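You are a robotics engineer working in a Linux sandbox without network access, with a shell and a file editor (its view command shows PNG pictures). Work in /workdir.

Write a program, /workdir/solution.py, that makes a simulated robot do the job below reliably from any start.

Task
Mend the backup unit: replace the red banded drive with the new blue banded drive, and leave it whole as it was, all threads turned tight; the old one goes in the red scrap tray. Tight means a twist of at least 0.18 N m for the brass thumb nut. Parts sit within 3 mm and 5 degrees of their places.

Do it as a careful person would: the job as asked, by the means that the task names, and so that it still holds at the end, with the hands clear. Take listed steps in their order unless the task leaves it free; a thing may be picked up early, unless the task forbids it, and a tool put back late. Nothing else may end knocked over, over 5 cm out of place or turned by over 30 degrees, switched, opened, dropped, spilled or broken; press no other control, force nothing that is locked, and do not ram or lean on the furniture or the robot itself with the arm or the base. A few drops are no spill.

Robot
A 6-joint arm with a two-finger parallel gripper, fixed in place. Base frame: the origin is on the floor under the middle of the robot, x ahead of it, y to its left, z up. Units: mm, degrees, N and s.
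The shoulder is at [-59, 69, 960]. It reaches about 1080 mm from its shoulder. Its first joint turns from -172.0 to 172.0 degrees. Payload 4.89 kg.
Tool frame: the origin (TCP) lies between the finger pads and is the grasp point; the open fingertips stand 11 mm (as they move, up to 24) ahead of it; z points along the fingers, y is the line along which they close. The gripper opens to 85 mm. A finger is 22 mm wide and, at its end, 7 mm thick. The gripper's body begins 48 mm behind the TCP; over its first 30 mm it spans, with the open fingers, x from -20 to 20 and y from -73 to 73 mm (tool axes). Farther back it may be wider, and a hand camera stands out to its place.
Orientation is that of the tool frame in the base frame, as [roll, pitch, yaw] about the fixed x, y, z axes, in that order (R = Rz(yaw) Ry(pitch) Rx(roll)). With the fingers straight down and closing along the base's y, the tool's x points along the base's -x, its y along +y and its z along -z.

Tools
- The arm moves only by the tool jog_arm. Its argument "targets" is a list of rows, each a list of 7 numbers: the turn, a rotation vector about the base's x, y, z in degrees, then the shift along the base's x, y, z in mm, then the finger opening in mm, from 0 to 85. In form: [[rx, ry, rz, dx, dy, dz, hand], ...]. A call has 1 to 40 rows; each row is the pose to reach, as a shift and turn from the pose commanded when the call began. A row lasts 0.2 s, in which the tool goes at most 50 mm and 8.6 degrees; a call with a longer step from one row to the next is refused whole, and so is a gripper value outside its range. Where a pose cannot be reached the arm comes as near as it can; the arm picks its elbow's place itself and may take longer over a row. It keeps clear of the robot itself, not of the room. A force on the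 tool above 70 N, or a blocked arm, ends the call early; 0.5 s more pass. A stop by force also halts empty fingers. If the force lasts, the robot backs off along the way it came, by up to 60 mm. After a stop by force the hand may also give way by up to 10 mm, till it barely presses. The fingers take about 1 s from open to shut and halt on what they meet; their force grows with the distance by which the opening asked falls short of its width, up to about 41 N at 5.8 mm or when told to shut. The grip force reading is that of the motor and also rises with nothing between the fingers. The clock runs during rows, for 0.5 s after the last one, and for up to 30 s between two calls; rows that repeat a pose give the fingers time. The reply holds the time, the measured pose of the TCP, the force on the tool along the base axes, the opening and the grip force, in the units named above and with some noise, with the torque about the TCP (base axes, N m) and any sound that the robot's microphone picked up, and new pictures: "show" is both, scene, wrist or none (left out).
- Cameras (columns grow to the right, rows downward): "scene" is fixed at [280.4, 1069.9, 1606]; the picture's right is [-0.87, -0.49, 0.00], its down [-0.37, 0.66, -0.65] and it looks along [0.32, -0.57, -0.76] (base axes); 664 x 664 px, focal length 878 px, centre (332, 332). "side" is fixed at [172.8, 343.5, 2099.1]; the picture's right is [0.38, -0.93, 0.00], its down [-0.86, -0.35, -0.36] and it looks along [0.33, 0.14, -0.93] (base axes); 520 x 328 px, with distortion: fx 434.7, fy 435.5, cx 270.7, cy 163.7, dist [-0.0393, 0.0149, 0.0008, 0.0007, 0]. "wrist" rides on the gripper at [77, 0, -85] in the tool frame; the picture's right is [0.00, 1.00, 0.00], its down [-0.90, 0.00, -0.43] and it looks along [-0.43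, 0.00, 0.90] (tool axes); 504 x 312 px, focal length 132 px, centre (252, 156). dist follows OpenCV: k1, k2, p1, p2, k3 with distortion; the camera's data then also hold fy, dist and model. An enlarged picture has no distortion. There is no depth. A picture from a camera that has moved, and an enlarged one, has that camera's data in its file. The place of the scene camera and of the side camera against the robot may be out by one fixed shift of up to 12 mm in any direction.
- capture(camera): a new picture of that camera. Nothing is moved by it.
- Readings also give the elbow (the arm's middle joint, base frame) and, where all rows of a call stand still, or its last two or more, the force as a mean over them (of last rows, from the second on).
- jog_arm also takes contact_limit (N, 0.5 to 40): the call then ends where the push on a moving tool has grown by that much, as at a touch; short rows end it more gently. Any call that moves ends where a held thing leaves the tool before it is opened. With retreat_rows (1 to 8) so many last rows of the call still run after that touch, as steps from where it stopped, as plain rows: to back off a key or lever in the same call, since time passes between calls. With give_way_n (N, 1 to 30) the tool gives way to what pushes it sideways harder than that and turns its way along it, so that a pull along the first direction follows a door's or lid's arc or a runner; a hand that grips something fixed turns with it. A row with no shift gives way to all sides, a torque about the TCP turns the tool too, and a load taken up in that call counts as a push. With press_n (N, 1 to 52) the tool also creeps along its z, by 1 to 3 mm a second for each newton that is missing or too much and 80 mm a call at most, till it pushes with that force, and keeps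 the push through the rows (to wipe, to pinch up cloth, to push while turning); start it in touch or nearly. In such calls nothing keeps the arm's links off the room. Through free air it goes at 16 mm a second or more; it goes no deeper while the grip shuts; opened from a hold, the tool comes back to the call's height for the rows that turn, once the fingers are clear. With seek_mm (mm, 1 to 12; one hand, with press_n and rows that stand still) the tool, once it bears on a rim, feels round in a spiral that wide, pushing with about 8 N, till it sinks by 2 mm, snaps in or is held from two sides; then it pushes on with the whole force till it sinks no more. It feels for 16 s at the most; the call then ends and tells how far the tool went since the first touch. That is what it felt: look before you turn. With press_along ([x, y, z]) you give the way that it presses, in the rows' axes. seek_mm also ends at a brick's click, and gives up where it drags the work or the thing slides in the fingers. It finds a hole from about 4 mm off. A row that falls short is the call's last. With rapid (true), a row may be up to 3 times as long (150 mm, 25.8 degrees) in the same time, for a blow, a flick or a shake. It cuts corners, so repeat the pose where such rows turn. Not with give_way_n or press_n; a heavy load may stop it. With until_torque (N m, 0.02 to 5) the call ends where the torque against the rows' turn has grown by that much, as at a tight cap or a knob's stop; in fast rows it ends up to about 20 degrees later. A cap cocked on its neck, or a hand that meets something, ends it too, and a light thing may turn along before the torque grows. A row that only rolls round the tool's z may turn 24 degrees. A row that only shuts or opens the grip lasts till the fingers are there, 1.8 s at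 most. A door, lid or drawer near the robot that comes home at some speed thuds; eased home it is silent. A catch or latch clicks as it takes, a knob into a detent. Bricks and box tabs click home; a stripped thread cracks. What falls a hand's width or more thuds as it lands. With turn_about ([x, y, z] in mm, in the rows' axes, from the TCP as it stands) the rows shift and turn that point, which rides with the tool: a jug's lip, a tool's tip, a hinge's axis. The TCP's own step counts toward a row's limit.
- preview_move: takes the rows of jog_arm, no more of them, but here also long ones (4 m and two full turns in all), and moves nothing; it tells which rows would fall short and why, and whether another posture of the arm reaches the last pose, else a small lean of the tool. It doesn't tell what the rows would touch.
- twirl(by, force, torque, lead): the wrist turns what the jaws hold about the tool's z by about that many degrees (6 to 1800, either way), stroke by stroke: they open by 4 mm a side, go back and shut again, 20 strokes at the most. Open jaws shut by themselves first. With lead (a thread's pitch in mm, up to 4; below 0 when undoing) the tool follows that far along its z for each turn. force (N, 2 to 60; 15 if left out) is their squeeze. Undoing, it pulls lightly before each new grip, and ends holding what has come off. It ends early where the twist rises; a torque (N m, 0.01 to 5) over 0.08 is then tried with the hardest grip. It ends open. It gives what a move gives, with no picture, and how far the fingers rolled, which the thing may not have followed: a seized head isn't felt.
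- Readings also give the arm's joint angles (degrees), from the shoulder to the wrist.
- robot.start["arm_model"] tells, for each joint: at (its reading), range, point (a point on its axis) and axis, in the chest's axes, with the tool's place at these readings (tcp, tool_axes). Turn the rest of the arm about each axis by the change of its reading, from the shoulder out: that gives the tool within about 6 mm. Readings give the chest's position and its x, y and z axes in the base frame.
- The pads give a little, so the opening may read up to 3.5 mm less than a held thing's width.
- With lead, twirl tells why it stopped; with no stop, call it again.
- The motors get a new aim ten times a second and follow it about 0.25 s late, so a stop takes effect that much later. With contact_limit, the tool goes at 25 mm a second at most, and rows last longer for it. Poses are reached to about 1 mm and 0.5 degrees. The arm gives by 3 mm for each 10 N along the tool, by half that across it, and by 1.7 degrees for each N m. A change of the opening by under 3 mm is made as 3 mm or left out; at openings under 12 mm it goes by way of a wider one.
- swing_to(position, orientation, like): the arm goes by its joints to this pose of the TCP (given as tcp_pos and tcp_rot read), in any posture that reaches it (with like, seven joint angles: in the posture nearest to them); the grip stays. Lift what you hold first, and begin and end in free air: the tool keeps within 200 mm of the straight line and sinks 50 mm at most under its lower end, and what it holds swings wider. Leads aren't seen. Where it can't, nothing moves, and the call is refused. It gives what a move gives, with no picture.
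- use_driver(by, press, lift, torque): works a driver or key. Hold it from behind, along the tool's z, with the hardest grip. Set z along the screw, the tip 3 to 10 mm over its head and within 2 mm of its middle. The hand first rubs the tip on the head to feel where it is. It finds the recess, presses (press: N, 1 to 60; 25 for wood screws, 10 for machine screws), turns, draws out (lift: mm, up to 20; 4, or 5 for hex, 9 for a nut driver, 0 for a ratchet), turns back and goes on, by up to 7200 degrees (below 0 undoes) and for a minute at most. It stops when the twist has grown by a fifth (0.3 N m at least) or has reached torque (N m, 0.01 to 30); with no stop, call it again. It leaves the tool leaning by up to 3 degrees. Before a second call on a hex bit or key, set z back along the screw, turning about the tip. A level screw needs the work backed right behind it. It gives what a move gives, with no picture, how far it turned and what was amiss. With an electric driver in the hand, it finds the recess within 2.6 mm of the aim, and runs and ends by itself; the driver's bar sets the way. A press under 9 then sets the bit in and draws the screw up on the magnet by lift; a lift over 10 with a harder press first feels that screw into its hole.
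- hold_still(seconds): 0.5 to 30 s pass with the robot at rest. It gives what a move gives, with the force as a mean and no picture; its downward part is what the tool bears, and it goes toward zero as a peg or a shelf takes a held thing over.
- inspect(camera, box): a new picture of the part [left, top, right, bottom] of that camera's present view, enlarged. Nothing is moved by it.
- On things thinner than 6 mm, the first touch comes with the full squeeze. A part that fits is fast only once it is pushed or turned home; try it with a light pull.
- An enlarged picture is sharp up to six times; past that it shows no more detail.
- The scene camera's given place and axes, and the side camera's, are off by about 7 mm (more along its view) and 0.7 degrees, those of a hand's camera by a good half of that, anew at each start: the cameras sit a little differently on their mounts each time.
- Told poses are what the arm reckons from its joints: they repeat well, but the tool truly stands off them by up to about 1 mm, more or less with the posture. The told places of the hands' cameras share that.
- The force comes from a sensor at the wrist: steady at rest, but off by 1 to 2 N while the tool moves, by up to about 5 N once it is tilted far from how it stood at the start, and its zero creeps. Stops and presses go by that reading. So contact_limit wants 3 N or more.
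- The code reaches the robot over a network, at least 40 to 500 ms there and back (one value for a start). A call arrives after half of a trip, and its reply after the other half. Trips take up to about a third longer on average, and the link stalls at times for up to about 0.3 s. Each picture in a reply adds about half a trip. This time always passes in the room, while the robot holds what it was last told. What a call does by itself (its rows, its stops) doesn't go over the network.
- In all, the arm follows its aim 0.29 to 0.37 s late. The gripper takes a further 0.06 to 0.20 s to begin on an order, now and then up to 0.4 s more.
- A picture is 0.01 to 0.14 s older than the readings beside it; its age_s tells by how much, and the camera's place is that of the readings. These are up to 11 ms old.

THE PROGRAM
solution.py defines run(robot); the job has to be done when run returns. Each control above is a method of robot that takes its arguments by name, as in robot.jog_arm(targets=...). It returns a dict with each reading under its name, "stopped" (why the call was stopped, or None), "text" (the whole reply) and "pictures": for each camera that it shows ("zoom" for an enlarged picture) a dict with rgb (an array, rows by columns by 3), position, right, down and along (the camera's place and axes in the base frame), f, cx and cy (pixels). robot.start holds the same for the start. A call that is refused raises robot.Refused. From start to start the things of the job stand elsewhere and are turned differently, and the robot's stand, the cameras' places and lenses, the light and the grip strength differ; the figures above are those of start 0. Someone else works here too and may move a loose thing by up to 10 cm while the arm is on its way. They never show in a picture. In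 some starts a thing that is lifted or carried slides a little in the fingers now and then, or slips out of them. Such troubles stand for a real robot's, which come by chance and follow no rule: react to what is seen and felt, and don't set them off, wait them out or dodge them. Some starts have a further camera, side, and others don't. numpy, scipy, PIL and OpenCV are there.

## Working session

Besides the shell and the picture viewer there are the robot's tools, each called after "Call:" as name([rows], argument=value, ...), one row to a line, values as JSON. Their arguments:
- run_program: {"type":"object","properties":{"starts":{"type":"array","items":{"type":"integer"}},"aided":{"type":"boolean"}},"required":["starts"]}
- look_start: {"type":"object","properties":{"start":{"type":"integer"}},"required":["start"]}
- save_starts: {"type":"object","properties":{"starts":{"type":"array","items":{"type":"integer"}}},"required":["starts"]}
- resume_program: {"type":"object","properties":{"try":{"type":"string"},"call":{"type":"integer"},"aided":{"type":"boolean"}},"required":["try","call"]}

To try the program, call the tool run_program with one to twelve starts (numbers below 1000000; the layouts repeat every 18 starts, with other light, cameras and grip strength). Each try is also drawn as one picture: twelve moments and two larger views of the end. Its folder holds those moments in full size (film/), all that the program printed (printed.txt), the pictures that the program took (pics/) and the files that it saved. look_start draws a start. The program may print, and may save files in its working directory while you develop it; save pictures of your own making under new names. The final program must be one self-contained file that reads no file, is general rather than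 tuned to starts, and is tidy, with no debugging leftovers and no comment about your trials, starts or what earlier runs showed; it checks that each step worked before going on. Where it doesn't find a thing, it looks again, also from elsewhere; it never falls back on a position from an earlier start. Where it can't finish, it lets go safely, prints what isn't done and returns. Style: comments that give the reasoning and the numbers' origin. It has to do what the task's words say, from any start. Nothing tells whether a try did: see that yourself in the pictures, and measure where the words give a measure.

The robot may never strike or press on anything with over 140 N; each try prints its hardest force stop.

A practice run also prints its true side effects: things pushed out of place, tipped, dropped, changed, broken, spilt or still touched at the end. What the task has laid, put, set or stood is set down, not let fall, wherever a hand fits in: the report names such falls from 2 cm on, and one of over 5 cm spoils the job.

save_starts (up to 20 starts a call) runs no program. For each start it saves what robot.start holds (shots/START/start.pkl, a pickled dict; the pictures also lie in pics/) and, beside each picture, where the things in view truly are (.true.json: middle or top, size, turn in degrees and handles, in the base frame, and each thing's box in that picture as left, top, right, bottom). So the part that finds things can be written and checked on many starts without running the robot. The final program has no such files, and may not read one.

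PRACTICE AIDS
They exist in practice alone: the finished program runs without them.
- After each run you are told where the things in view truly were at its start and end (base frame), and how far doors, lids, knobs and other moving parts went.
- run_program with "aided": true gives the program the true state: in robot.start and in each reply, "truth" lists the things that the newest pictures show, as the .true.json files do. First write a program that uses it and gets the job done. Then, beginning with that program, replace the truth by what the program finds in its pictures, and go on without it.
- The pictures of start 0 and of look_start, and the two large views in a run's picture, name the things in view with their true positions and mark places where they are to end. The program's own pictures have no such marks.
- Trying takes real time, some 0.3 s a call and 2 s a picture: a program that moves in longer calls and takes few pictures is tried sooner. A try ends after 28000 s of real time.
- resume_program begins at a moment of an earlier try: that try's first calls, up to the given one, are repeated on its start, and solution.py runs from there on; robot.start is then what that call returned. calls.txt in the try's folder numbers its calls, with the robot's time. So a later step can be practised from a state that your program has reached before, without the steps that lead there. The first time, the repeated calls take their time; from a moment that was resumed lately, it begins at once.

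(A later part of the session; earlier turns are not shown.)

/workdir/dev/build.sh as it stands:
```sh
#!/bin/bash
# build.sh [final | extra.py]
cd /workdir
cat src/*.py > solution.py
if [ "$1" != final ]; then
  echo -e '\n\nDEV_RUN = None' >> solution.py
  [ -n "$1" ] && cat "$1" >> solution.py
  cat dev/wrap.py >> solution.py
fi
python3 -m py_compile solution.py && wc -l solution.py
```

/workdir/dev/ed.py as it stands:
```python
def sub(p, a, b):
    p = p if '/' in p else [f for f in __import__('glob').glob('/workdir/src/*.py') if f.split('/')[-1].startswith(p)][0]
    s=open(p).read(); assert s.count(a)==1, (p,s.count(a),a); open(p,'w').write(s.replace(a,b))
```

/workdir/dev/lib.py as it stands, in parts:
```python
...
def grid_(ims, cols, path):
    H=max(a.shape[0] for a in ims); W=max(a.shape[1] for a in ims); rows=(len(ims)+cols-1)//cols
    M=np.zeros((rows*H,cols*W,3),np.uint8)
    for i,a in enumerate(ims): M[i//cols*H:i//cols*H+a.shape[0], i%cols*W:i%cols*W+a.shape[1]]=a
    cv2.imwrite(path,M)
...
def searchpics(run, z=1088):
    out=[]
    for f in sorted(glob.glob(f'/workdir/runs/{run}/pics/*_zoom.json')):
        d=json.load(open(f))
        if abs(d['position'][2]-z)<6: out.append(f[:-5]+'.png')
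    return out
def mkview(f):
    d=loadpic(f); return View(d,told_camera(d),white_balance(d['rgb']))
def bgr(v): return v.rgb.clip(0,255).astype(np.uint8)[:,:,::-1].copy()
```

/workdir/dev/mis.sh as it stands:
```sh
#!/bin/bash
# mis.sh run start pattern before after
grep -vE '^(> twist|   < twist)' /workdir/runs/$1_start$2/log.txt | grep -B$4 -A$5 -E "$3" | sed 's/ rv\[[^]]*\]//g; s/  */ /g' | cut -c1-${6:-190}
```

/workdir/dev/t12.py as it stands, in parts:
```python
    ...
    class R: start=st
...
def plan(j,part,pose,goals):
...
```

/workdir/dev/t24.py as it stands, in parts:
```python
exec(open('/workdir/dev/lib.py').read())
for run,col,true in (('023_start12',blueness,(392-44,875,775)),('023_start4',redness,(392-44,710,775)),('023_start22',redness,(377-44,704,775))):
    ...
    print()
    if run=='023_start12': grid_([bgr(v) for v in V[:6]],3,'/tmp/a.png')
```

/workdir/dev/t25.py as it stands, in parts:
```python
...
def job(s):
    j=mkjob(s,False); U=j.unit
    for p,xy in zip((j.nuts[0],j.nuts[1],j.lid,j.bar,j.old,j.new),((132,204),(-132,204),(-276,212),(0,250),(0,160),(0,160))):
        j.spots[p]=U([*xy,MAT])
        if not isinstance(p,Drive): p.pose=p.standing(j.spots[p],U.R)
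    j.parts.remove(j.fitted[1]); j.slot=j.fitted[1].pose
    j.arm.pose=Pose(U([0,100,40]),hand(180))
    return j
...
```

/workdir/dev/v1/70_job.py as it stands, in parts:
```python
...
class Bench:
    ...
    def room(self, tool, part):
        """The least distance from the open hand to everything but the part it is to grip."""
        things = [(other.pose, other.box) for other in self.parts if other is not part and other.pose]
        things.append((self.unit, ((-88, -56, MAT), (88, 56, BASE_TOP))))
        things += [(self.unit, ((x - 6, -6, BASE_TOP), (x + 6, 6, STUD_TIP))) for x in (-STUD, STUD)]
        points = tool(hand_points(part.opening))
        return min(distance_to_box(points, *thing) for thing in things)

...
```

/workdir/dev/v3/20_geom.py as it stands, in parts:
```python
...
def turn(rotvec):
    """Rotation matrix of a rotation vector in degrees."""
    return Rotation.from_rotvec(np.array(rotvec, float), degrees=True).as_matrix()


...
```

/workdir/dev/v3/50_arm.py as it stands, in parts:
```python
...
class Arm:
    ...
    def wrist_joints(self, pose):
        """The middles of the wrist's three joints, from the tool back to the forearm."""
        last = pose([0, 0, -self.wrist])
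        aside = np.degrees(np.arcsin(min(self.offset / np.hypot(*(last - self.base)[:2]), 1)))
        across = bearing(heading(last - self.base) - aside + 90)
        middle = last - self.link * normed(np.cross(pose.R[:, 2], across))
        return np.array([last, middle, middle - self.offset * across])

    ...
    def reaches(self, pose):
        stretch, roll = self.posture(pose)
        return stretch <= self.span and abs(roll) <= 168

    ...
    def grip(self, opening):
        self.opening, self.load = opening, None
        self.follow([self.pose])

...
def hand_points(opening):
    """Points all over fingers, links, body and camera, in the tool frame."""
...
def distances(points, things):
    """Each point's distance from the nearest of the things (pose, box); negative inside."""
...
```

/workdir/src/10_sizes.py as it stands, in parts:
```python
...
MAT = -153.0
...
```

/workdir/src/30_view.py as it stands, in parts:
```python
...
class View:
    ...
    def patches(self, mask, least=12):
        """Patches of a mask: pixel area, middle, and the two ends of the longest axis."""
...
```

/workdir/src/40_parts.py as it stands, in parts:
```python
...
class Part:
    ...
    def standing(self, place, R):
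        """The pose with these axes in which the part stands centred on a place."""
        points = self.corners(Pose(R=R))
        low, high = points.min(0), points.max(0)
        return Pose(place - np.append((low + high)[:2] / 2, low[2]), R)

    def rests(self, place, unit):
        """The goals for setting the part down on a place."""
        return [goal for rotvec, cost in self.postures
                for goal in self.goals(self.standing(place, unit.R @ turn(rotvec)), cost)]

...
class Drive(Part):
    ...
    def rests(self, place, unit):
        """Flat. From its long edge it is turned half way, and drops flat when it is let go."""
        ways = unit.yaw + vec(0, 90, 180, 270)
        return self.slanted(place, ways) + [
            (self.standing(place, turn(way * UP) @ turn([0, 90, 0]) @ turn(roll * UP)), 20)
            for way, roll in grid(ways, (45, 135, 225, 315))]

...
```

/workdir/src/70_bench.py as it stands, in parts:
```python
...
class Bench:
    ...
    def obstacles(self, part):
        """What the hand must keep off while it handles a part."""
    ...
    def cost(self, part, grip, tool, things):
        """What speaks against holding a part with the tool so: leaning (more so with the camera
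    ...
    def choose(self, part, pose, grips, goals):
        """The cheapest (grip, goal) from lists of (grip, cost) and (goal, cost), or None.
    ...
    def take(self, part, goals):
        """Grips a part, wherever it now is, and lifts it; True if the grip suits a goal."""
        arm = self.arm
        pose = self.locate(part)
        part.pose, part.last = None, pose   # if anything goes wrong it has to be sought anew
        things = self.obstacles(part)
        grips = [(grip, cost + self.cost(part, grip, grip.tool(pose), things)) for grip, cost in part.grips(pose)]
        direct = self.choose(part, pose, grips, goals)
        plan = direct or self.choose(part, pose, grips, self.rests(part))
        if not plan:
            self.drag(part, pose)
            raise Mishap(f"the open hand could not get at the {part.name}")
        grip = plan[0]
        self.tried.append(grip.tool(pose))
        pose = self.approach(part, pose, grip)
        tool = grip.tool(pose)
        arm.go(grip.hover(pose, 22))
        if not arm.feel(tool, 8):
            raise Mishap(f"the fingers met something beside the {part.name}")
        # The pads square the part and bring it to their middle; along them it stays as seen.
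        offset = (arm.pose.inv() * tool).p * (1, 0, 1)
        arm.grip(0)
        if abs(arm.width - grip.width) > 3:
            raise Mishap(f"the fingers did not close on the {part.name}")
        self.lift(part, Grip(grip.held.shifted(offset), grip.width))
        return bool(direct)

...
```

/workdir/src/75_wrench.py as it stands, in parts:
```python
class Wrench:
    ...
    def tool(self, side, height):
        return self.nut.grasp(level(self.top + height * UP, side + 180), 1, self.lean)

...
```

```bash
cd /workdir && python3 dev/t25.py 8 edge v
```

```text
Counter({(1, 'D'): 16, (1, 'R'): 15, (1, 'NdR'): 1})
1 blue 1 184 162 98 ['D w10 45@8>-45@180 z-3 t0']
1 red  1 -15 139 96 ['R w10 0@-174>45@180 z-125 t90']
1 blue 1 35 161 100 ['D w10 45@10>-45@180 z-3 t0']
1 red  1 -179 126 96 ['NONE', 'drag[35. 20.]', 'R w10 0@-174>45@180 z-125 t90']
1 blue 1 184 171 84 ['D w10 45@-6>-45@180 z-3 t0']
1 red  1 -94 199 110 ['R w10 0@-160>45@180 z-125 t90']
1 blue 1 72 123 101 ['D w10 45@11>-45@180 z-3 t0']
1 red  1 -91 150 90 ['R w10 0@180>45@180 z-125 t90']
4 blue 1 44 163 107 ['D w10 -45@-163>45@0 z-3 t0']
4 red  1 -80 142 99 ['R w10 0@-171>45@180 z-125 t90']
4 blue 1 58 188 69 ['D w10 45@-21>-45@180 z-3 t0']
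4 red  1 -100 135 80 ['R w10 0@170>45@180 z-125 t90']
4 blue 1 67 148 95 ['D w10 45@5>-45@180 z-3 t0']
4 red  1 -29 124 80 ['R w10 0@170>45@180 z-125 t90']
4 blue 1 217 174 100 ['D w10 45@10>-45@180 z-3 t0']
4 red  1 -43 123 93 ['R w10 0@-177>45@180 z-125 t90']
15 blue 1 57 169 82 ['D w10 45@-8>-45@180 z-3 t0']
15 red  1 -8 183 89 ['R w10 0@179>45@180 z-125 t90']
15 blue 1 51 122 89 ['D w10 45@-1>-45@180 z-3 t0']
15 red  1 -20 166 77 ['R w10 0@167>45@180 z-125 t90']
15 blue 1 183 171 86 ['D w10 45@-4>-45@180 z-3 t0']
15 red  1 -13 157 91 ['R w10 0@-179>45@180 z-125 t90']
15 blue 1 6 185 91 ['D w10 45@1>-45@180 z-3 t0']
15 red  1 -42 141 99 ['R w10 0@-171>45@-180 z-125 t90']
11 blue 1 43 126 101 ['D w10 45@11>-45@180 z-3 t0']
11 red  1 -37 190 90 ['R w10 0@-180>45@180 z-125 t90']
11 blue 1 84 141 94 ['D w10 45@4>-45@180 z-3 t0']
11 red  1 -40 155 94 ['R w10 0@-176>45@180 z-125 t90']
11 blue 1 209 121 105 ['D w10 45@15>-45@180 z-3 t0']
11 red  1 -90 155 79 ['R w10 0@169>45@180 z-125 t90']
11 blue 1 172 191 92 ['D w10 45@2>-45@180 z-3 t0']
11 red  1 -69 153 82 ['R w10 0@172>45@180 z-125 t90']
```

```bash
cd /workdir && cat > /tmp/e.py <<'E'
exec(open('/workdir/dev/ed.py').read())
sub('70','''        direct = self.choose(part, pose, grips, goals)
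''','''        # A grip across the 10 mm of bar or drive serves only to lay them flat.
        direct = self.choose(part, pose, [(grip, cost) for grip, cost in grips if grip.width > 10], goals)
''')
E
python3 /tmp/e.py; dev/mis.sh 023 9 "^DROP thumb" 3 6 170 | tail -22
(echo "SEED = 2; CHANCE = dict(thumb=0.5, lid=0, clamp=0.8, red=1, blue=1)"; cat dev/drophook.py) > /tmp/x.py; dev/build.sh /tmp/x.py
```

```text
> bring thumb nut [0.0]
 < choose w26 goal [360.4 785.2 759.7] yaw -29.8 tilt 0.0 tool -1@31
 #71 t152.4 [480.7 716. 914.4] [179.9, 0.0, 28.7] F [ 0.7 -0.4 -0.8] Mz 0.00 w 25.1 
DROP thumb nut at [ 62.5 98.2 -31.1] low -51
 #72 t154.0 [466.7 729.9 854.8] [179.9, 0.1, 29.2] F [ 0. -0.2 -0.3] Mz -0.02 w 38.0 thud
 #73 t155.9 [466.6 730. 854.8] [179.9, 0.1, 29.2] F [-0.1 -0.1 0.3] Mz -0.01 w 38.0 thud, thud
 #74 t157.7 [466.6 730. 854.8] [179.9, 0.1, 29.2] F [-0.1 -0.1 0.3] Mz -0.02 w 0.0 thud
!! Mishap the thumb nut slipped out of the fingers
> clear_hand []
 #75 t159.3 [466.6 730. 937.6] [179.9, 0.1, 29.2] F [ 0.1 0.2 -0.5] Mz 0.00 w 0.0 
1998 solution.py
```

Call:
run_program(starts=[1,4,11,12,16,22,33,15], aided=true)

```text
start 1: the program ran to its end; ended at 1067 s after 555 calls; force stops 0; side effects: none; picture: runs/024_start1/film.png
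truly, at the start (base frame, mm): silver unit lid middle [515.0, 654.0, 859.0], turned -90.0 degrees; blue banded drive middle [515.0, 824.0, 800.0], turned -90.0 degrees; brass thumb nut middle [515.0, 716.0, 883.0], turned -90.0 degrees; brass thumb nut middle [515.0, 592.0, 883.0], turned -90.0 degrees; red scrap tray top [515.0, 449.0, 754.0], turned 90.0 degrees
truly, at the end (base frame, mm): silver unit lid middle [515.0, 655.0, 858.0], turned -90.0 degrees; blue banded drive middle [515.0, 654.0, 810.0], turned -90.0 degrees; brass thumb nut middle [515.0, 716.0, 883.0], turned 15.0 degrees; brass thumb nut middle [515.0, 592.0, 883.0], turned -4.0 degrees; red banded drive middle [517.0, 450.0, 759.0], turned -70.0 degrees; red scrap tray top [515.0, 449.0, 754.0], turned 90.0 degrees; backup unit middle [515.0, 654.0, 817.0], turned -90.0 degrees; repair parts board middle [570.0, 654.0, 760.0], turned -90.0 degrees; red scrap tray middle [515.0, 449.0, 763.0], turned -90.0 degrees; backup unit leaflet middle [850.0, 606.0, 873.0], turned -89.0 degrees
Trying again: the thumb nut slipped out of the fingers.
Trying again: the clamp bar slipped out of the fingers.
Trying again: the red banded drive slipped out of the fingers.
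Trying again: the open hand could not get at the red banded drive.
Trying again: the clamp bar slipped out of the fingers.
The drive is replaced, the unit is closed and both nuts are tight.

start 4: the program ran to its end; ended at 680 s after 342 calls; force stops 0; side effects: none; picture: runs/024_start4/film.png
truly, at the start (base frame, mm): silver unit lid middle [565.0, 704.0, 859.0], turned -90.0 degrees; blue banded drive middle [565.0, 874.0, 800.0], turned -90.0 degrees; brass thumb nut middle [565.0, 766.0, 883.0], turned -90.0 degrees; brass thumb nut middle [565.0, 642.0, 883.0], turned -90.0 degrees; red scrap tray top [565.0, 499.0, 754.0], turned 90.0 degrees
truly, at the end (base frame, mm): 
Trying again: the thumb nut slipped out of the fingers.
Trying again: the thumb nut slipped out of the fingers.
Trying again: the clamp bar slipped out of the fingers.
Trying again: the open hand could not get at the clamp bar.
Trying again: the open hand could not get at the clamp bar.
Trying again: the open hand could not get at the clamp bar.
Trying again: the open hand could not get at the clamp bar.
Trying again: the open hand could not get at the clamp bar.
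Trying again: the open hand could not get at the clamp bar.
Trying again: the open hand could not get at the clamp bar.
Trying again: the open hand could not get at the clamp bar.
Trying again: the open hand could not get at the clamp bar.
Stopped: the open hand could not get at the clamp bar. Not done: take off the clamp bar; find the old drive; lay the old drive in the tray; put in the new drive; put back the clamp bar; put back the lid; put back the first nut; put back the second nut; tighten the second nut; tighten the first nut.

start 11: the program ran to its end; ended at 994 s after 515 calls; force stops 1, the hardest at 70 N; side effects: none; picture: runs/024_start11/film.png
truly, at the start (base frame, mm): silver unit lid middle [565.0, 554.0, 859.0], turned -90.0 degrees; blue banded drive middle [565.0, 724.0, 800.0], turned -90.0 degrees; brass thumb nut middle [565.0, 616.0, 883.0], turned -90.0 degrees; brass thumb nut middle [565.0, 492.0, 883.0], turned -90.0 degrees; red scrap tray top [565.0, 349.0, 754.0], turned 90.0 degrees; teal staff t-shirt middle [761.0, 116.0, 796.0], its own corners (two of the hem, then the upper outer ends) [[672.0, 142.0, 746.0], [721.0, 124.0, 745.0], [664.0, 57.0, 759.0], [693.0, 67.0, 745.0]], the middle of its top edge [799.0, 119.0, 840.0], 10% lying open; red scrap tray middle [565.0, 349.0, 763.0], turned -90.0 degrees; white washing tub middle [762.0, 117.0, 780.0], turned -90.0 degrees; white plug middle [452.0, -4.0, 744.0], turned 0.0 degrees; mini computer middle [595.0, -89.0, 770.0], turned -90.0 degrees
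truly, at the end (base frame, mm): silver unit lid middle [565.0, 554.0, 859.0], turned -90.0 degrees; blue banded drive middle [565.0, 554.0, 810.0], turned -90.0 degrees; brass thumb nut middle [565.0, 616.0, 883.0], turned 79.0 degrees; brass thumb nut middle [565.0, 492.0, 883.0], turned 20.0 degrees; red banded drive middle [565.0, 351.0, 759.0], turned -68.0 degrees; red scrap tray top [565.0, 349.0, 754.0], turned 90.0 degrees; backup unit middle [565.0, 554.0, 817.0], turned -90.0 degrees; repair parts board middle [620.0, 554.0, 760.0], turned -90.0 degrees; red scrap tray middle [565.0, 349.0, 763.0], turned -90.0 degrees; backup unit leaflet middle [890.0, 587.0, 873.0], turned -85.0 degrees
Trying again: the thumb nut slipped out of the fingers.
Trying again: the clamp bar slipped out of the fingers.
Trying again: the red banded drive slipped out of the fingers.
Trying again: the clamp bar slipped out of the fingers.
The drive is replaced, the unit is closed and both nuts are tight.

start 12: the program ran to its end; ended at 1637 s after 742 calls; force stops 0; side effects: none; picture: runs/024_start12/film.png
truly, at the start (base frame, mm): silver unit lid middle [515.0, 704.0, 859.0], turned -90.0 degrees; blue banded drive middle [515.0, 874.0, 800.0], turned -90.0 degrees; brass thumb nut middle [515.0, 766.0, 883.0], turned -90.0 degrees; brass thumb nut middle [515.0, 642.0, 883.0], turned -90.0 degrees; red scrap tray top [515.0, 499.0, 754.0], turned 90.0 degrees; black plug middle [350.0, 146.0, 745.0], turned 0.0 degrees; blue plug middle [298.0, 148.0, 746.0], turned 0.0 degrees; white plug middle [402.0, 146.0, 744.0], turned 0.0 degrees; red plug middle [246.0, 146.0, 745.0], turned 0.0 degrees; red scrap tray middle [515.0, 499.0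, 763.0], turned -90.0 degrees
truly, at the end (base frame, mm): silver unit lid middle [515.0, 704.0, 858.0], turned -90.0 degrees; blue banded drive middle [515.0, 704.0, 810.0], turned -90.0 degrees; brass thumb nut middle [514.0, 766.0, 883.0], turned 42.0 degrees; brass thumb nut middle [515.0, 642.0, 883.0], turned -2.0 degrees; red banded drive middle [515.0, 511.0, 759.0], turned -70.0 degrees; red scrap tray top [515.0, 499.0, 754.0], turned 90.0 degrees; backup unit middle [515.0, 704.0, 817.0], turned -90.0 degrees; repair parts board middle [570.0, 704.0, 760.0], turned -90.0 degrees; red scrap tray middle [515.0, 499.0, 763.0], turned -90.0 degrees; backup unit leaflet middle [835.0, 827.0, 873.0], turned -88.0 degrees
Trying again: the clamp bar slipped out of the fingers.
Trying again: the clamp bar is not where it was.
Trying again: the open hand could not get at the clamp bar.
Trying again: the thumb nut slipped out of the fingers.
Trying again: the open hand could not get at the thumb nut.
Trying again: the thumb nut cannot be turned the right way up.
Trying again: the thumb nut slipped out of the fingers.
Trying again: the arm did not get where it was sent.
Trying again: the thumb nut slipped out of the fingers.
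The drive is replaced, the unit is closed and both nuts are tight.

start 16: the program ran to its end; ended at 2615 s after 1029 calls; force stops 0; side effects: none; picture: runs/024_start16/film.png
truly, at the start (base frame, mm): silver unit lid middle [615.0, 654.0, 859.0], turned -90.0 degrees; blue banded drive middle [615.0, 824.0, 800.0], turned -90.0 degrees; brass thumb nut middle [615.0, 716.0, 883.0], turned -90.0 degrees; brass thumb nut middle [615.0, 592.0, 883.0], turned -90.0 degrees; red scrap tray top [615.0, 449.0, 754.0], turned 90.0 degrees
truly, at the end (base frame, mm): silver unit lid middle [615.0, 654.0, 858.0], turned -90.0 degrees; blue banded drive middle [615.0, 654.0, 810.0], turned -90.0 degrees; brass thumb nut middle [615.0, 716.0, 883.0], turned -1.0 degrees; brass thumb nut middle [615.0, 592.0, 883.0], turned -48.0 degrees; red banded drive middle [615.0, 448.0, 759.0], turned 113.0 degrees; red scrap tray top [616.0, 448.0, 754.0], turned 90.0 degrees; backup unit middle [615.0, 654.0, 817.0], turned -90.0 degrees; repair parts board middle [671.0, 653.0, 760.0], turned -90.0 degrees; red scrap tray middle [616.0, 448.0, 763.0], turned -90.0 degrees; backup unit leaflet middle [943.0, 605.0, 873.0], turned -89.0 degrees
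Trying again: the clamp bar slipped out of the fingers.
Trying again: the arm did not get where it was sent.
Trying again: the red banded drive slipped out of the fingers.
Trying again: the clamp bar slipped out of the fingers.
Trying again: the fingers did not close on the thumb nut.
Trying again: the fingers did not close on the thumb nut.
Trying again: the fingers did not close on the thumb nut.
Trying again: the fingers did not close on the thumb nut.
Trying again: the thumb nut slipped out of the fingers.
Trying again: the thumb nut cannot be brought to its place as it is held.
The drive is replaced, the unit is closed and both nuts are tight.

start 22: the program ran to its end; ended at 1191 s after 595 calls; force stops 0; side effects: none; picture: runs/024_start22/film.png
truly, at the start (base frame, mm): silver unit lid middle [565.0, 704.0, 859.0], turned -90.0 degrees; blue banded drive middle [565.0, 874.0, 800.0], turned -90.0 degrees; brass thumb nut middle [565.0, 766.0, 883.0], turned -90.0 degrees; brass thumb nut middle [565.0, 642.0, 883.0], turned -90.0 degrees; red scrap tray top [565.0, 499.0, 754.0], turned 90.0 degrees; black plug middle [400.0, 146.0, 745.0], turned 0.0 degrees; white plug middle [452.0, 146.0, 744.0], turned 0.0 degrees; blue plug middle [348.0, 148.0, 746.0], turned 0.0 degrees; red plug middle [296.0, 146.0, 745.0], turned 0.0 degrees; mini computer middle [595.0, 61.0, 770.0], turned -90.0 degrees
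truly, at the end (base frame, mm): silver unit lid middle [565.0, 704.0, 858.0], turned -90.0 degrees; blue banded drive middle [565.0, 704.0, 810.0], turned -90.0 degrees; brass thumb nut middle [565.0, 766.0, 883.0], turned -24.0 degrees; brass thumb nut middle [565.0, 642.0, 883.0], turned 13.0 degrees; red banded drive middle [565.0, 499.0, 759.0], turned -68.0 degrees; red scrap tray top [565.0, 499.0, 754.0], turned 90.0 degrees; backup unit middle [565.0, 704.0, 817.0], turned -90.0 degrees; repair parts board middle [620.0, 704.0, 760.0], turned -90.0 degrees; red scrap tray middle [565.0, 499.0, 763.0], turned -90.0 degrees; backup unit leaflet middle [899.0, 722.0, 873.0], turned -85.0 degrees
Trying again: the clamp bar slipped out of the fingers.
Trying again: the red banded drive slipped out of the fingers.
Trying again: the thumb nut slipped out of the fingers.
The drive is replaced, the unit is closed and both nuts are tight.

start 33: the program ran to its end; ended at 866 s after 449 calls; force stops 0; side effects: none; picture: runs/024_start33/film.png
truly, at the start (base frame, mm): silver unit lid middle [615.0, 654.0, 859.0], turned -90.0 degrees; blue banded drive middle [615.0, 824.0, 800.0], turned -90.0 degrees; brass thumb nut middle [615.0, 716.0, 883.0], turned -90.0 degrees; brass thumb nut middle [615.0, 592.0, 883.0], turned -90.0 degrees; red scrap tray top [615.0, 449.0, 754.0], turned 90.0 degrees; red scrap tray middle [615.0, 449.0, 763.0], turned -90.0 degrees; white plug middle [502.0, 96.0, 744.0], turned 0.0 degrees; black plug middle [450.0, 96.0, 745.0], turned 0.0 degrees
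truly, at the end (base frame, mm): yellow clamp bar middle [367.0, 653.0, 745.0], turned -90.0 degrees; silver unit lid middle [404.0, 378.0, 774.0], turned -90.0 degrees; blue banded drive middle [614.0, 686.0, 810.0], turned -90.0 degrees; blue banded drive middle [615.0, 824.0, 800.0], turned -90.0 degrees; blue banded drive middle [615.0, 622.0, 810.0], turned -90.0 degrees; brass thumb nut middle [402.0, 778.0, 750.0], turned -132.0 degrees; brass thumb nut middle [412.0, 522.0, 750.0], turned 48.0 degrees; red banded drive middle [531.0, 533.0, 766.0], turned 146.0 degrees; red scrap tray top [616.0, 448.0, 754.0], turned 90.0 degrees; backup unit middle [615.0, 654.0, 817.0], turned -90.0 degrees; repair parts board middle [670.0, 654.0, 760.0], turned -90.0 degrees; red scrap tray middle [616.0, 448.0, 763.0], turned -90.0 degrees; backup unit leaflet middle [962.0, 703.0, 873.0], turned -88.0 degrees
Trying again: the red banded drive slipped out of the fingers.
Stopped: the red banded drive is not to be found. Not done: lay the old drive in the tray; put in the new drive; put back the clamp bar; put back the lid; put back the first nut; put back the second nut; tighten the second nut; tighten the first nut.

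start 15: the program ran to its end; ended at 1017 s after 555 calls; force stops 0; side effects: none; picture: runs/024_start15/film.png
truly, at the start (base frame, mm): silver unit lid middle [615.0, 654.0, 859.0], turned -90.0 degrees; blue banded drive middle [615.0, 824.0, 800.0], turned -90.0 degrees; brass thumb nut middle [615.0, 716.0, 883.0], turned -90.0 degrees; brass thumb nut middle [615.0, 592.0, 883.0], turned -90.0 degrees; red scrap tray top [615.0, 449.0, 754.0], turned 90.0 degrees
truly, at the end (base frame, mm): yellow clamp bar middle [485.0, 599.0, 749.0], turned -93.0 degrees; silver unit lid middle [403.0, 378.0, 774.0], turned -90.0 degrees; blue banded drive middle [615.0, 686.0, 810.0], turned -90.0 degrees; blue banded drive middle [615.0, 654.0, 810.0], turned -90.0 degrees; blue banded drive middle [615.0, 622.0, 810.0], turned -90.0 degrees; brass thumb nut middle [408.0, 774.0, 753.0], turned 180.0 degrees; brass thumb nut middle [402.0, 517.0, 750.0], turned 130.0 degrees; red banded drive middle [615.0, 450.0, 759.0], turned -110.0 degrees; red scrap tray top [615.0, 449.0, 754.0], turned 90.0 degrees; backup unit middle [615.0, 654.0, 817.0], turned -90.0 degrees; red scrap tray middle [615.0, 449.0, 763.0], turned -90.0 degrees; repair parts board middle [670.0, 654.0, 760.0], turned -90.0 degrees
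Trying again: the thumb nut slipped out of the fingers.
Trying again: the thumb nut slipped out of the fingers.
Trying again: the clamp bar slipped out of the fingers.
Trying again: the red banded drive slipped out of the fingers.
Trying again: the arm did not get where it was sent.
Trying again: the clamp bar slipped out of the fingers.
Trying again: the open hand could not get at the clamp bar.
Trying again: the open hand could not get at the clamp bar.
Trying again: the open hand could not get at the clamp bar.
Trying again: the open hand could not get at the clamp bar.
Trying again: the open hand could not get at the clamp bar.
Trying again: the open hand could not get at the clamp bar.
Trying again: the open hand could not get at the clamp bar.
Trying again: the open hand could not get at the clamp bar.
Trying again: the open hand could not get at the clamp bar.
Stopped: the open hand could not get at the clamp bar. Not done: put back the clamp bar; put back the lid; put back the first nut; put back the second nut; tighten the second nut; tighten the first nut.
```

```bash
cd /workdir && for s in 4 15; do echo "== $s"; grep -vE '^(> twist|   < twist)' runs/024_start$s/log.txt | tac | sed '/^DROP clamp/q' | tac | awk '/^> drag/{d=1} /^!!/{d=0} {if ($0 !~ /^  #/ || d) print}' | grep -E "^DROP|< examine|> drag|choose w|  #" | sed 's/ rv\[[^]]*\]//g; s/  */ /g; s/Mz.*//; s/ t[0-9.]* \[/ [/' | cut -c1-130 | head -14; done; echo; dev/mis.sh 024 11 "over 70|above 70|stopped.*70" 8 5; grep -nE "F \[[^]]*[0-9]{2}\.[0-9]" runs/024_start11/log.txt | head
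```

```text
== 4
DROP clamp bar at [ 0.2 89.2 -44.6] low -55
 < examine [485.3 705.5 752.1] yaw -90.2 tilt 55.4 TRUE 
> drag clamp bar []
 < examine [485.2 705.5 753. ] yaw -90.2 tilt 55.3 TRUE 
> drag clamp bar []
 < examine [485.1 705.6 752.2] yaw -90.2 tilt 55.3 TRUE 
> drag clamp bar []
 < examine [485.2 705.6 752.9] yaw 89.8 tilt 55.4 TRUE 
> drag clamp bar []
 < examine [485.3 705.8 752.5] yaw -90.2 tilt 55.4 TRUE 
> drag clamp bar []
 < examine [485.2 705.6 752.4] yaw -90.2 tilt 55.3 TRUE 
> drag clamp bar []
 < examine [485.3 705.5 752.1] yaw 89.8 tilt 55.1 TRUE 
== 15
DROP clamp bar at [-0. 59.3 -8. ] low -18
 < examine [510.8 653.1 748.5] yaw -92.8 tilt 90.0 TRUE [515.0, 653.0, 749.0] y-93.0 t90
> drag clamp bar []
 #407 [515.7 652.9 932.3] [179.8, 0.1, -150.1] F [ 0.6 -0.4 -0.3] 
 #408 [516.3 653.3 801.4] [-179.7, 0.2, -150.2] F [ 0.4 -0.4 0.2] 
 #409 [516.1 652.7 782. ] [180.0, 0.0, -149.8] F [ 0.6 -0.3 0.7] 
 #410 [482.9 633.9 781.8] [179.9, 0.4, -149.8] F [2.9 1.1 8.7] 
 #411 [480.8 633.1 801.4] [180.0, 0.0, -149.8] F [ 0.9 -0.5 -0.3] 
 < examine [476.5 633.2 749.6] yaw -92.9 tilt 90.0 TRUE [481.0, 633.0, 749.0] y-93.0 t90
> drag clamp bar []
 #425 [482.4 633.5 933. ] [-180.0, 0.0, 180.0] F [ 0.7 -0.5 -0.3] 
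 #426 [481.4 633.4 802.2] [-180.0, 0.0, 180.0] F [ 0.2 -0.5 -0.1] 
 #427 [481.7 633.2 781.8] [-180.0, 0.0, 180.0] F [ 0.4 -0.4 0.2] 
 #428 [480.9 614.8 781.8] [179.7, 0.1, -180.0] F [0.6 2.6 9.2] 

391:  #312 t557.7 [565.5 554.  885. ] [179.7, 0.2, 179.7] F [-1.2 -2.  12.6] Mz 0.05 w 0.0  
392:  #313 t559.0 [565.2 553.9 884.9] [179.6, 0.3, 179.6] F [-0.3 -0.9 14.2] Mz 0.01 w 0.0  
393:  #314 t560.4 [565.1 553.9 884.2] [179.7, 0.1, 179.7] F [-2.3 -2.9 16.9] Mz 0.04 w 0.0  snap
```

```bash
cd /workdir && grep -vE '^(  #)' runs/024_start33/log.txt | sed -n '/^DROP red/,$p' | grep -E "ident|< exam" | sed 's/ rv\[[^]]*\]//g; s/  */ /g' | cut -c1-170 | head -12; python3 - <<'E'
exec(open('/workdir/dev/lib.py').read())
import os
ims=[]
for s in (4,15):
    f=sorted(glob.glob(f'runs/024_start{s}/f*_0.jpg'))[-1]; ims+=[cv2.imread(f),cv2.imread(f.replace('_0.jpg','_1.jpg'))]
fs=searchpics('024_start33'); print(len(fs))
ims+=[bgr(mkview(f)) for f in fs[5:10]]
grid_(ims,3,'/tmp/a.png')
E
```

```text
 ident29 share 0.61 moved [ 3.9 3.7 -14.3] -> [581.9 532.5 752.8] yaw 55.2 tilt 96.1 (5.1s)
 < examine None TRUE [531.0, 533.0, 766.0] y146.0 t63 | [616.0, 448.0, 763.0] y-90.0 t0
 ident30 share 0.44 moved [-1.6 8.4 9. ] -> [581.1 541.2 767.2] yaw 146.4 tilt 90.0 (5.5s)
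 < examine None TRUE [531.0, 533.0, 766.0] y146.0 t63 | [616.0, 448.0, 763.0] y-90.0 t0
 ident31 share 0.48 moved [ 6.9 0.4 -5.9] -> [554.2 493. 833.2] yaw 6.5 tilt 88.5 (5.7s)
 < examine None TRUE [531.0, 533.0, 766.0] y146.0 t63 | [616.0, 448.0, 763.0] y-90.0 t0
 ident32 share 0.25 moved [6.9 4.8 3.9] -> [509.7 493.2 855. ] yaw -44.2 tilt 29.0 (6.6s)
 < examine None TRUE [531.0, 533.0, 766.0] y146.0 t63 | [616.0, 448.0, 763.0] y-90.0 t0
 ident33 share 0.53 moved [-4.5 -3.6 2.2] -> [584.4 529.6 754.4] yaw 57.3 tilt 88.8 (5.5s)
 < examine None TRUE [531.0, 533.0, 766.0] y146.0 t63 | [616.0, 448.0, 763.0] y-90.0 t0
 ident34 share 0.49 moved [-3.8 -5.2 1. ] -> [540.6 483. 766. ] yaw -32.4 tilt 87.0 (4.8s)
 < examine None TRUE [531.0, 533.0, 766.0] y146.0 t63 | [616.0, 448.0, 763.0] y-90.0 t0
35
```

View /tmp/a.png

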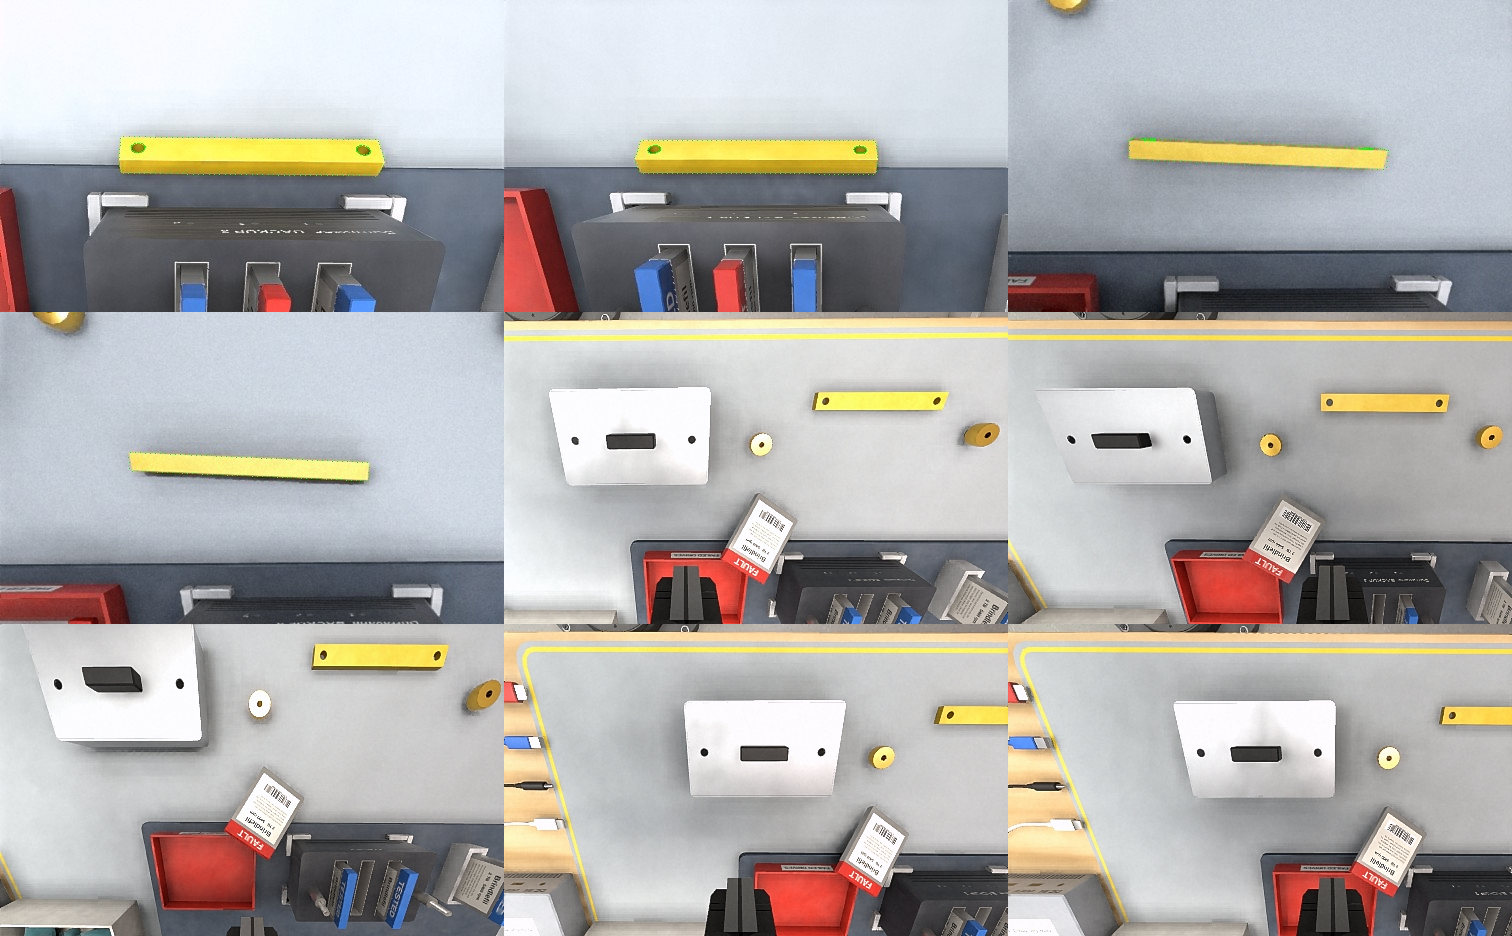

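```bash
cd /workdir && grep -n "force stop\|stopped.*above\|blocked" runs/024_start11/calls.txt | head -3; grep -n "stopped" runs/024_start11/log.txt | grep -v "force on the tool\|torque grew" | head -5; cat > dev/t26.py <<'E'
exec(open('/workdir/dev/t25.py').read().rsplit('if __name__',1)[0])
for s in (15,1,4,11):
    j=job(s); U=j.unit; b=j.bar; b.pose=None
    pose=b.standing(U([-20,134,MAT]),U.R@turn([90,0,0]))
    things=j.obstacles(b)
    grips=[(g,c+j.cost(b,g,g.tool(pose),things)) for g,c in b.grips(pose)]
    print(s,plan(j,b,pose,[])[1],sum(c<np.inf for g,c in grips),len(grips))
    g=min(grips,key=lambda x:x[1])[0]
    for goal,c in j.rests(b)[4:]:
        t=g.tool(goal); pts=np.concatenate([hand_points(g.width),hand_points(g.opening)]); room=distances(t(pts),things); low=pts[:,2]>g.pads[2]-8
        if t.tilt>120: print('  ',round(180-t.tilt),j.arm.reaches(t),room[low].min().round(1),room[~low].min().round(1),pts[~low][room[~low].argmin()],(distances(j.arm.wrist_joints(t),things).min()-60).round())
E
python3 dev/t26.py
```

```text
15 NONE 68 76
   45 True -9.9 1.1 [-11.   24.5   4.5] 90.0
   45 True -9.9 1.1 [-11.  -24.5   4.5] 90.0
   45 True -9.9 1.1 [-11.   24.5   4.5] 24.0
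   45 True -9.9 1.1 [-11.  -24.5   4.5] 24.0
1 NONE 76 76
   45 True -9.9 1.1 [-11.   24.5   4.5] 94.0
   45 True -9.9 1.1 [-11.  -24.5   4.5] 94.0
   45 True -9.9 1.1 [-11.   24.5   4.5] 24.0
   45 True -9.9 1.1 [-11.  -24.5   4.5] 24.0
4 NONE 64 76
   45 True -9.9 1.1 [-11.   24.5   4.5] 92.0
   45 True -9.9 1.1 [-11.  -24.5   4.5] 92.0
   45 True -9.9 1.1 [-11.   24.5   4.5] 24.0
   45 True -9.9 1.1 [-11.  -24.5   4.5] 24.0
11 NONE 76 76
   45 True -9.9 1.1 [-11.   24.5   4.5] 90.0
   45 True -9.9 1.1 [-11.  -24.5   4.5] 90.0
   45 True -9.9 1.1 [-11.   24.5   4.5] 24.0
   45 True -9.9 1.1 [-11.  -24.5   4.5] 24.0
```

```bash
cd /workdir && cat > dev/t27.py <<'E'
exec(open('/workdir/dev/lib.py').read())
part=Drive('d',redness,0)
V=[mkview(f) for f in searchpics('024_start33')[4:10]]+[mkview(f) for f in searchpics('024_start1')[-14:-8]]
ims=[];P=[]
for v in V:
    mask=np.uint8(part.mask(v.rgb)); size=round(8*v.f/(v.pose.p[2]-740)); disc=cv2.getStructuringElement(cv2.MORPH_ELLIPSE,(size,size))
    col=np.float32(part.colour(v.rgb)); closed=cv2.morphologyEx(col,cv2.MORPH_CLOSE,disc)
    letters=np.uint8((closed>0.33)&(col<0.65*closed))
    letters=cv2.morphologyEx(letters,cv2.MORPH_CLOSE,disc)
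    ps=v.patches(letters,40); P.append(ps)
    im=bgr(v); im[letters>0]=(0,255,0); ims.append(im[110:,60:440])
    print(size,[(round(p[0]),round(np.linalg.norm(p[2][1]-p[2][0])/v.f*(v.pose.p[2]-785))) for p in ps])
grid_(ims,4,'/tmp/a.png')
E
python3 dev/t27.py; grep -n "70" runs/024_start11/calls.txt | grep -i "stop" | head -3; head -5 runs/024_start11/calls.txt; grep -n "stopped" runs/024_start11/log.txt | awk -F'stopped' '{print substr($2,11)}' | sort | uniq -c
```

```text
5 [(108, 25), (53, 14)]
6 [(167, 28), (131, 31)]
6 [(151, 31), (136, 32)]
5 [(156, 37)]
6 [(148, 27), (107, 25)]
6 [(155, 28)]
6 []
6 []
8 []
8 [(227, 15)]
6 [(98, 29), (293, 34)]
6 [(279, 33)]
1 3.1 s jog_arm
2 4.4 s hold_still
3 4.5 s inspect
4 6.1 s jog_arm
5 7.3 s hold_still
      9  the force on the tool  
      2  the torque grew by the 
      3 : the force on the tool 
      2 : the torque grew by th 
```

View /tmp/a.png

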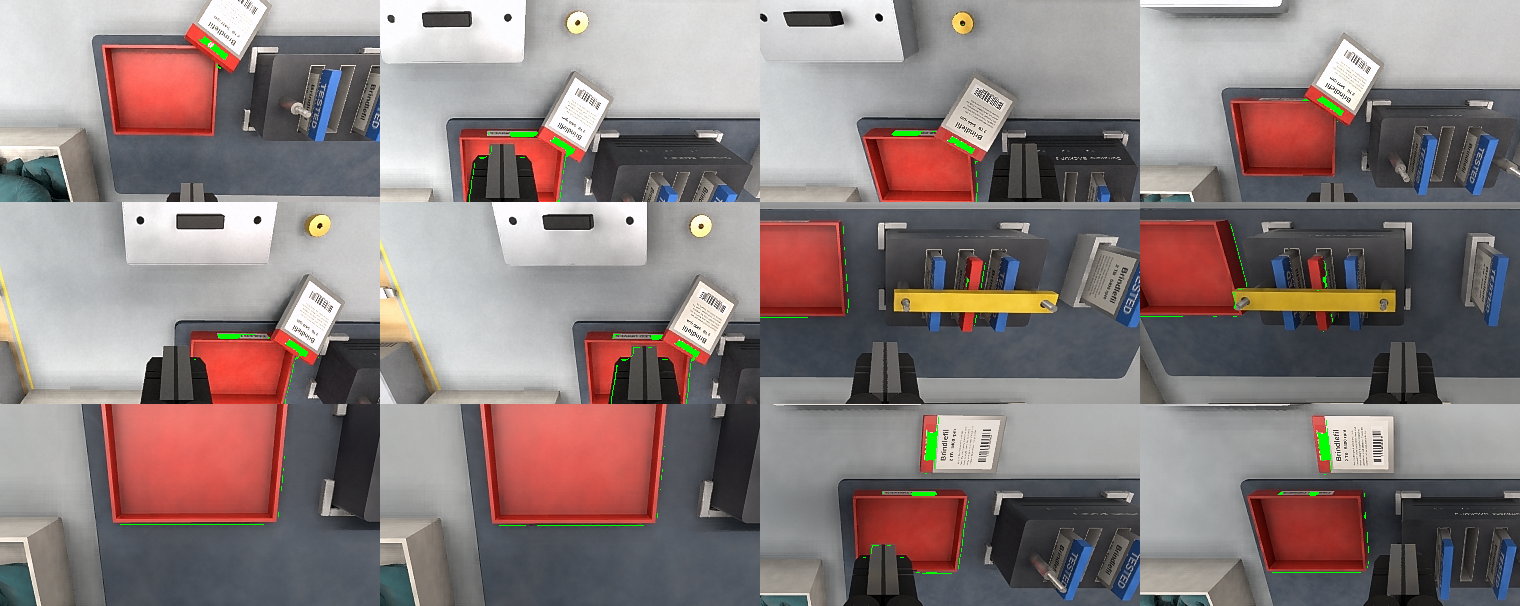

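```bash
cd /workdir && awk '/^>/{t=$2" "$3} /stopped/{print t, $0}' runs/024_start11/log.txt | sed 's/  */ /g; s/stopped in//; s/: the force on the tool//' | cut -c1-140; ls runs/024_start11 | grep -v "^f[0-9]"
```

```text
bring thumb #72 t135.2 [407.3 685.9 784.4] [179.9, 0.9, 26.7] F [-0.6 -1.8 4.1] Mz 0.01 w 15.6  row 1 
touch_down thumb #102 t177.9 [362.1 686.2 767.2] [180.0, 0.1, 179.6] F [ 0.3 -0.2 0.9] Mz 0.00 w 25.5  row 7 
touch_down thumb #139 t271.8 [360.6 422.4 768.2] [-180.0, 1.2, 20.5] F [-0.4 0.3 1. ] Mz 0.00 w 26.0  row 8 
touch_down lid #157 t305.4 [348.1 279.1 814.2] [-179.9, -0.1, -90.0] F [-0.4 -0.5 -0.8] Mz 0.01 w 14.1  row 8 
touch_down clamp #206 t377.5 [313.2 554.5 766.4] [-179.9, -0.6, -90.1] F [-0.3 -0.2 1.4] Mz 0.00 w 18.0  row 7 
touch_down red #264 t477.2 [565.1 319.8 772.3] [-179.8, 0.9, 89.9] F [ 0.1 -1.2 -0.3] Mz 0.00 w 70.0  row 7 
touch_down blue #302 t541.5 [565.4 552.5 845.3] [177.7, -2.8, 93.2] F [ 0.4 -1.6 1.5] Mz 0.01 w 71.3  row 30 
press_home [0.0] #308 t552.3 [565.1 553.5 885.2] [179.7, 0.1, 179.6] F [ 0.5 -0.4 1.6] Mz 0.01 w 0.0  row 8 
touch_down clamp #365 t638.7 [565.1 549.8 888.5] [-179.9, -15.3, 90.2] F [ 1.4 -0.9 1.3] Mz 0.07 w 18.0  row 13 
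touch_down lid #388 t678.1 [565.6 553.4 898.2] [-179.8, -0.4, 89.9] F [ 0.4 -0.6 1. ] Mz -0.01 w 14.1  row 10 
touch_down thumb #413 t712.7 [565.1 615.7 905.6] [180.0, -0.3, 89.8] F [ 0.6 -0.3 1. ] Mz 0.02 w 25.5  row 6 
run_down [] #435 t810.8 [565.3 615.8 901.9] [180.0, -0.1, -170.9] F [ 0.9 -0.7 1.9] Mz -0.08 w 25.5  row 20: the torque grew by th 
run_down [] #437 t815.9 [565.3 616. 903.6] [179.9, 0.0, 20.3] F [ 0.8 -1.2 -0.1] Mz -0.14 w 25.3  row 4: the torque grew by the 
touch_down thumb #462 t851.8 [565.7 492.2 904.9] [-179.6, 0.3, -150.4] F [ 1. -0.8 0.7] Mz 0.01 w 25.3  row 6 
run_down [] #483 t947.7 [565. 491.9 901.1] [-179.8, 0.3, 177.0] F [ 0.1 -1.8 2.4] Mz -0.11 w 25.3  row 21: the torque grew by th 
run_down [] #485 t952.8 [564.9 491.6 903.1] [-180.0, 0.4, 16.4] F [ 0.7 -1.5 0.6] Mz -0.17 w 25.3  row 3: the torque grew by the 
calls.txt
film
film.png
log.txt
pics
printed.txt
solution.py
```

```bash
cd /workdir && dev/mis.sh 024 11 "#72 " 14 3 170; dev/mis.sh 024 11 "#302 " 12 3 190
```

```text
 #63 t121.5 [565.5 615.6 910.1] [-179.9, 0.2, 24.5] F [-0.4 -0.1 -0.9] Mz -0.01 w 25.5 
 #64 t122.6 [565.5 615.7 913. ] [-179.9, 0.2, 24.5] F [ 0. -0.2 -0.2] Mz 0.00 w 25.5 
 #65 t123.8 [565.5 615.7 912.8] [-179.9, 0.2, 24.5] F [-0.1 -0.5 -0. ] Mz -0.01 w 25.5 
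> lift thumb nut []
 #66 t125.3 [565.2 615.3 928.8] [-179.9, 0.2, 24.5] F [-0.3 -0.1 -0.1] Mz -0.01 w 25.5 
 fit15 share 0.99 moved [-0. -0. -0.8] -> [-0.1 -0. 8.1] yaw 123.4 tilt 0.6 (0.1s)
 < in_hand held [ 0. -0. 7.5] at [565.3 615.5 921.4] yaw -32.1 tilt 0.6 TRUE [565.0, 616.0, 911.0] y45.0 t0 | [565.0, 492.0, 883.0] y-90.0 t0
> park thumb nut []
> bring thumb nut [0.0]
 < choose w26 goal [361.5 686.3 760.4] yaw -30.1 tilt 0.0 tool -1@26
 #69 t131.0 [442.2 686.2 805.7] [179.9, 0.5, 26.4] F [ 0.4 -0.6 0.7] Mz 0.00 w 25.5 
DROP thumb nut at [ 132. 143.3 -118. ] low -138
 #70 t132.4 [407.1 685.9 782.3] [180.0, 1.0, 26.8] F [-0.1 -1.3 1.5] Mz -0.02 w 38.5 
 #71 t134.0 [407.3 685.9 782.4] [-179.9, 1.0, 26.8] F [ 0. -0.8 0.3] Mz -0.01 w 38.5 
 #72 t135.2 [407.3 685.9 784.4] [179.9, 0.9, 26.7] F [-0.6 -1.8 4.1] Mz 0.01 w 15.6 stopped in row 1: the force on the tool 
!! Mishap the thumb nut slipped out of the fingers
> clear_hand []
 #73 t136.3 [407.4 685.7 784.3] [179.9, 0.9, 26.7] F [0.5 0.2 0.7] Mz 0.01 w 29.7 
 fit46 share 0.83 moved [-2.8 0.2 3.1] -> [-1. 0.2 23.4] yaw 177.7 tilt 1.9 (0.4s)
 < in_hand held [ 1.9 0.2 -15. ] at [563.8 723.9 886.4] yaw 91.6 tilt 4.4 TRUE [567.0, 725.0, 837.0] y-89.0 t3
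> seat blue banded drive [32.0]
> bring blue banded drive [937.4]
 < choose w70 goal [565.2 553.8 860.4] yaw 89.9 tilt 0.0 tool 3@92
 #296 t529.9 [565.2 552.4 925.3] [178.1, -2.6, 92.1] F [-0.2 -1.4 -0.2] Mz 0.01 w 71.3 
 #297 t530.8 [565.6 553.1 922.9] [178.1, -2.6, 92.2] F [-0.1 -1.3 -0.5] Mz 0.01 w 71.3 
 fit47 share 0.84 moved [ 0. 0.5 -0.1] -> [-0.8 0.6 23.4] yaw 177.1 tilt 2.3 (0.4s)
 < in_hand held [ 1.8 0.6 -14.9] at [565.9 554.3 937.7] yaw 89.2 tilt 0.4 TRUE [565.0, 586.0, 810.0] y-90.0 t0 | [565.0, 555.0, 888.0] y-91.0 t1
 #300 t533.7 [565. 552.7 912.4] [178.1, -2.6, 92.7] F [-0.3 -0.6 0.2] Mz 0.01 w 71.3 
 #301 t534.9 [565.1 552.6 913. ] [177.7, -2.8, 93.2] F [-0.1 -1.2 0. ] Mz 0.01 w 71.3 
> touch_down blue banded drive []
 #302 t541.5 [565.4 552.5 845.3] [177.7, -2.8, 93.2] F [ 0.4 -1.6 1.5] Mz 0.01 w 71.3 stopped in row 30: the force on the tool 
 < touch_down -0.03
> release blue banded drive []
 #303 t542.7 [565.4 552.5 845.3] [177.7, -2.8, 93.2] F [ 0.5 -1.2 1.5] Mz 0.01 w 78.1 
```

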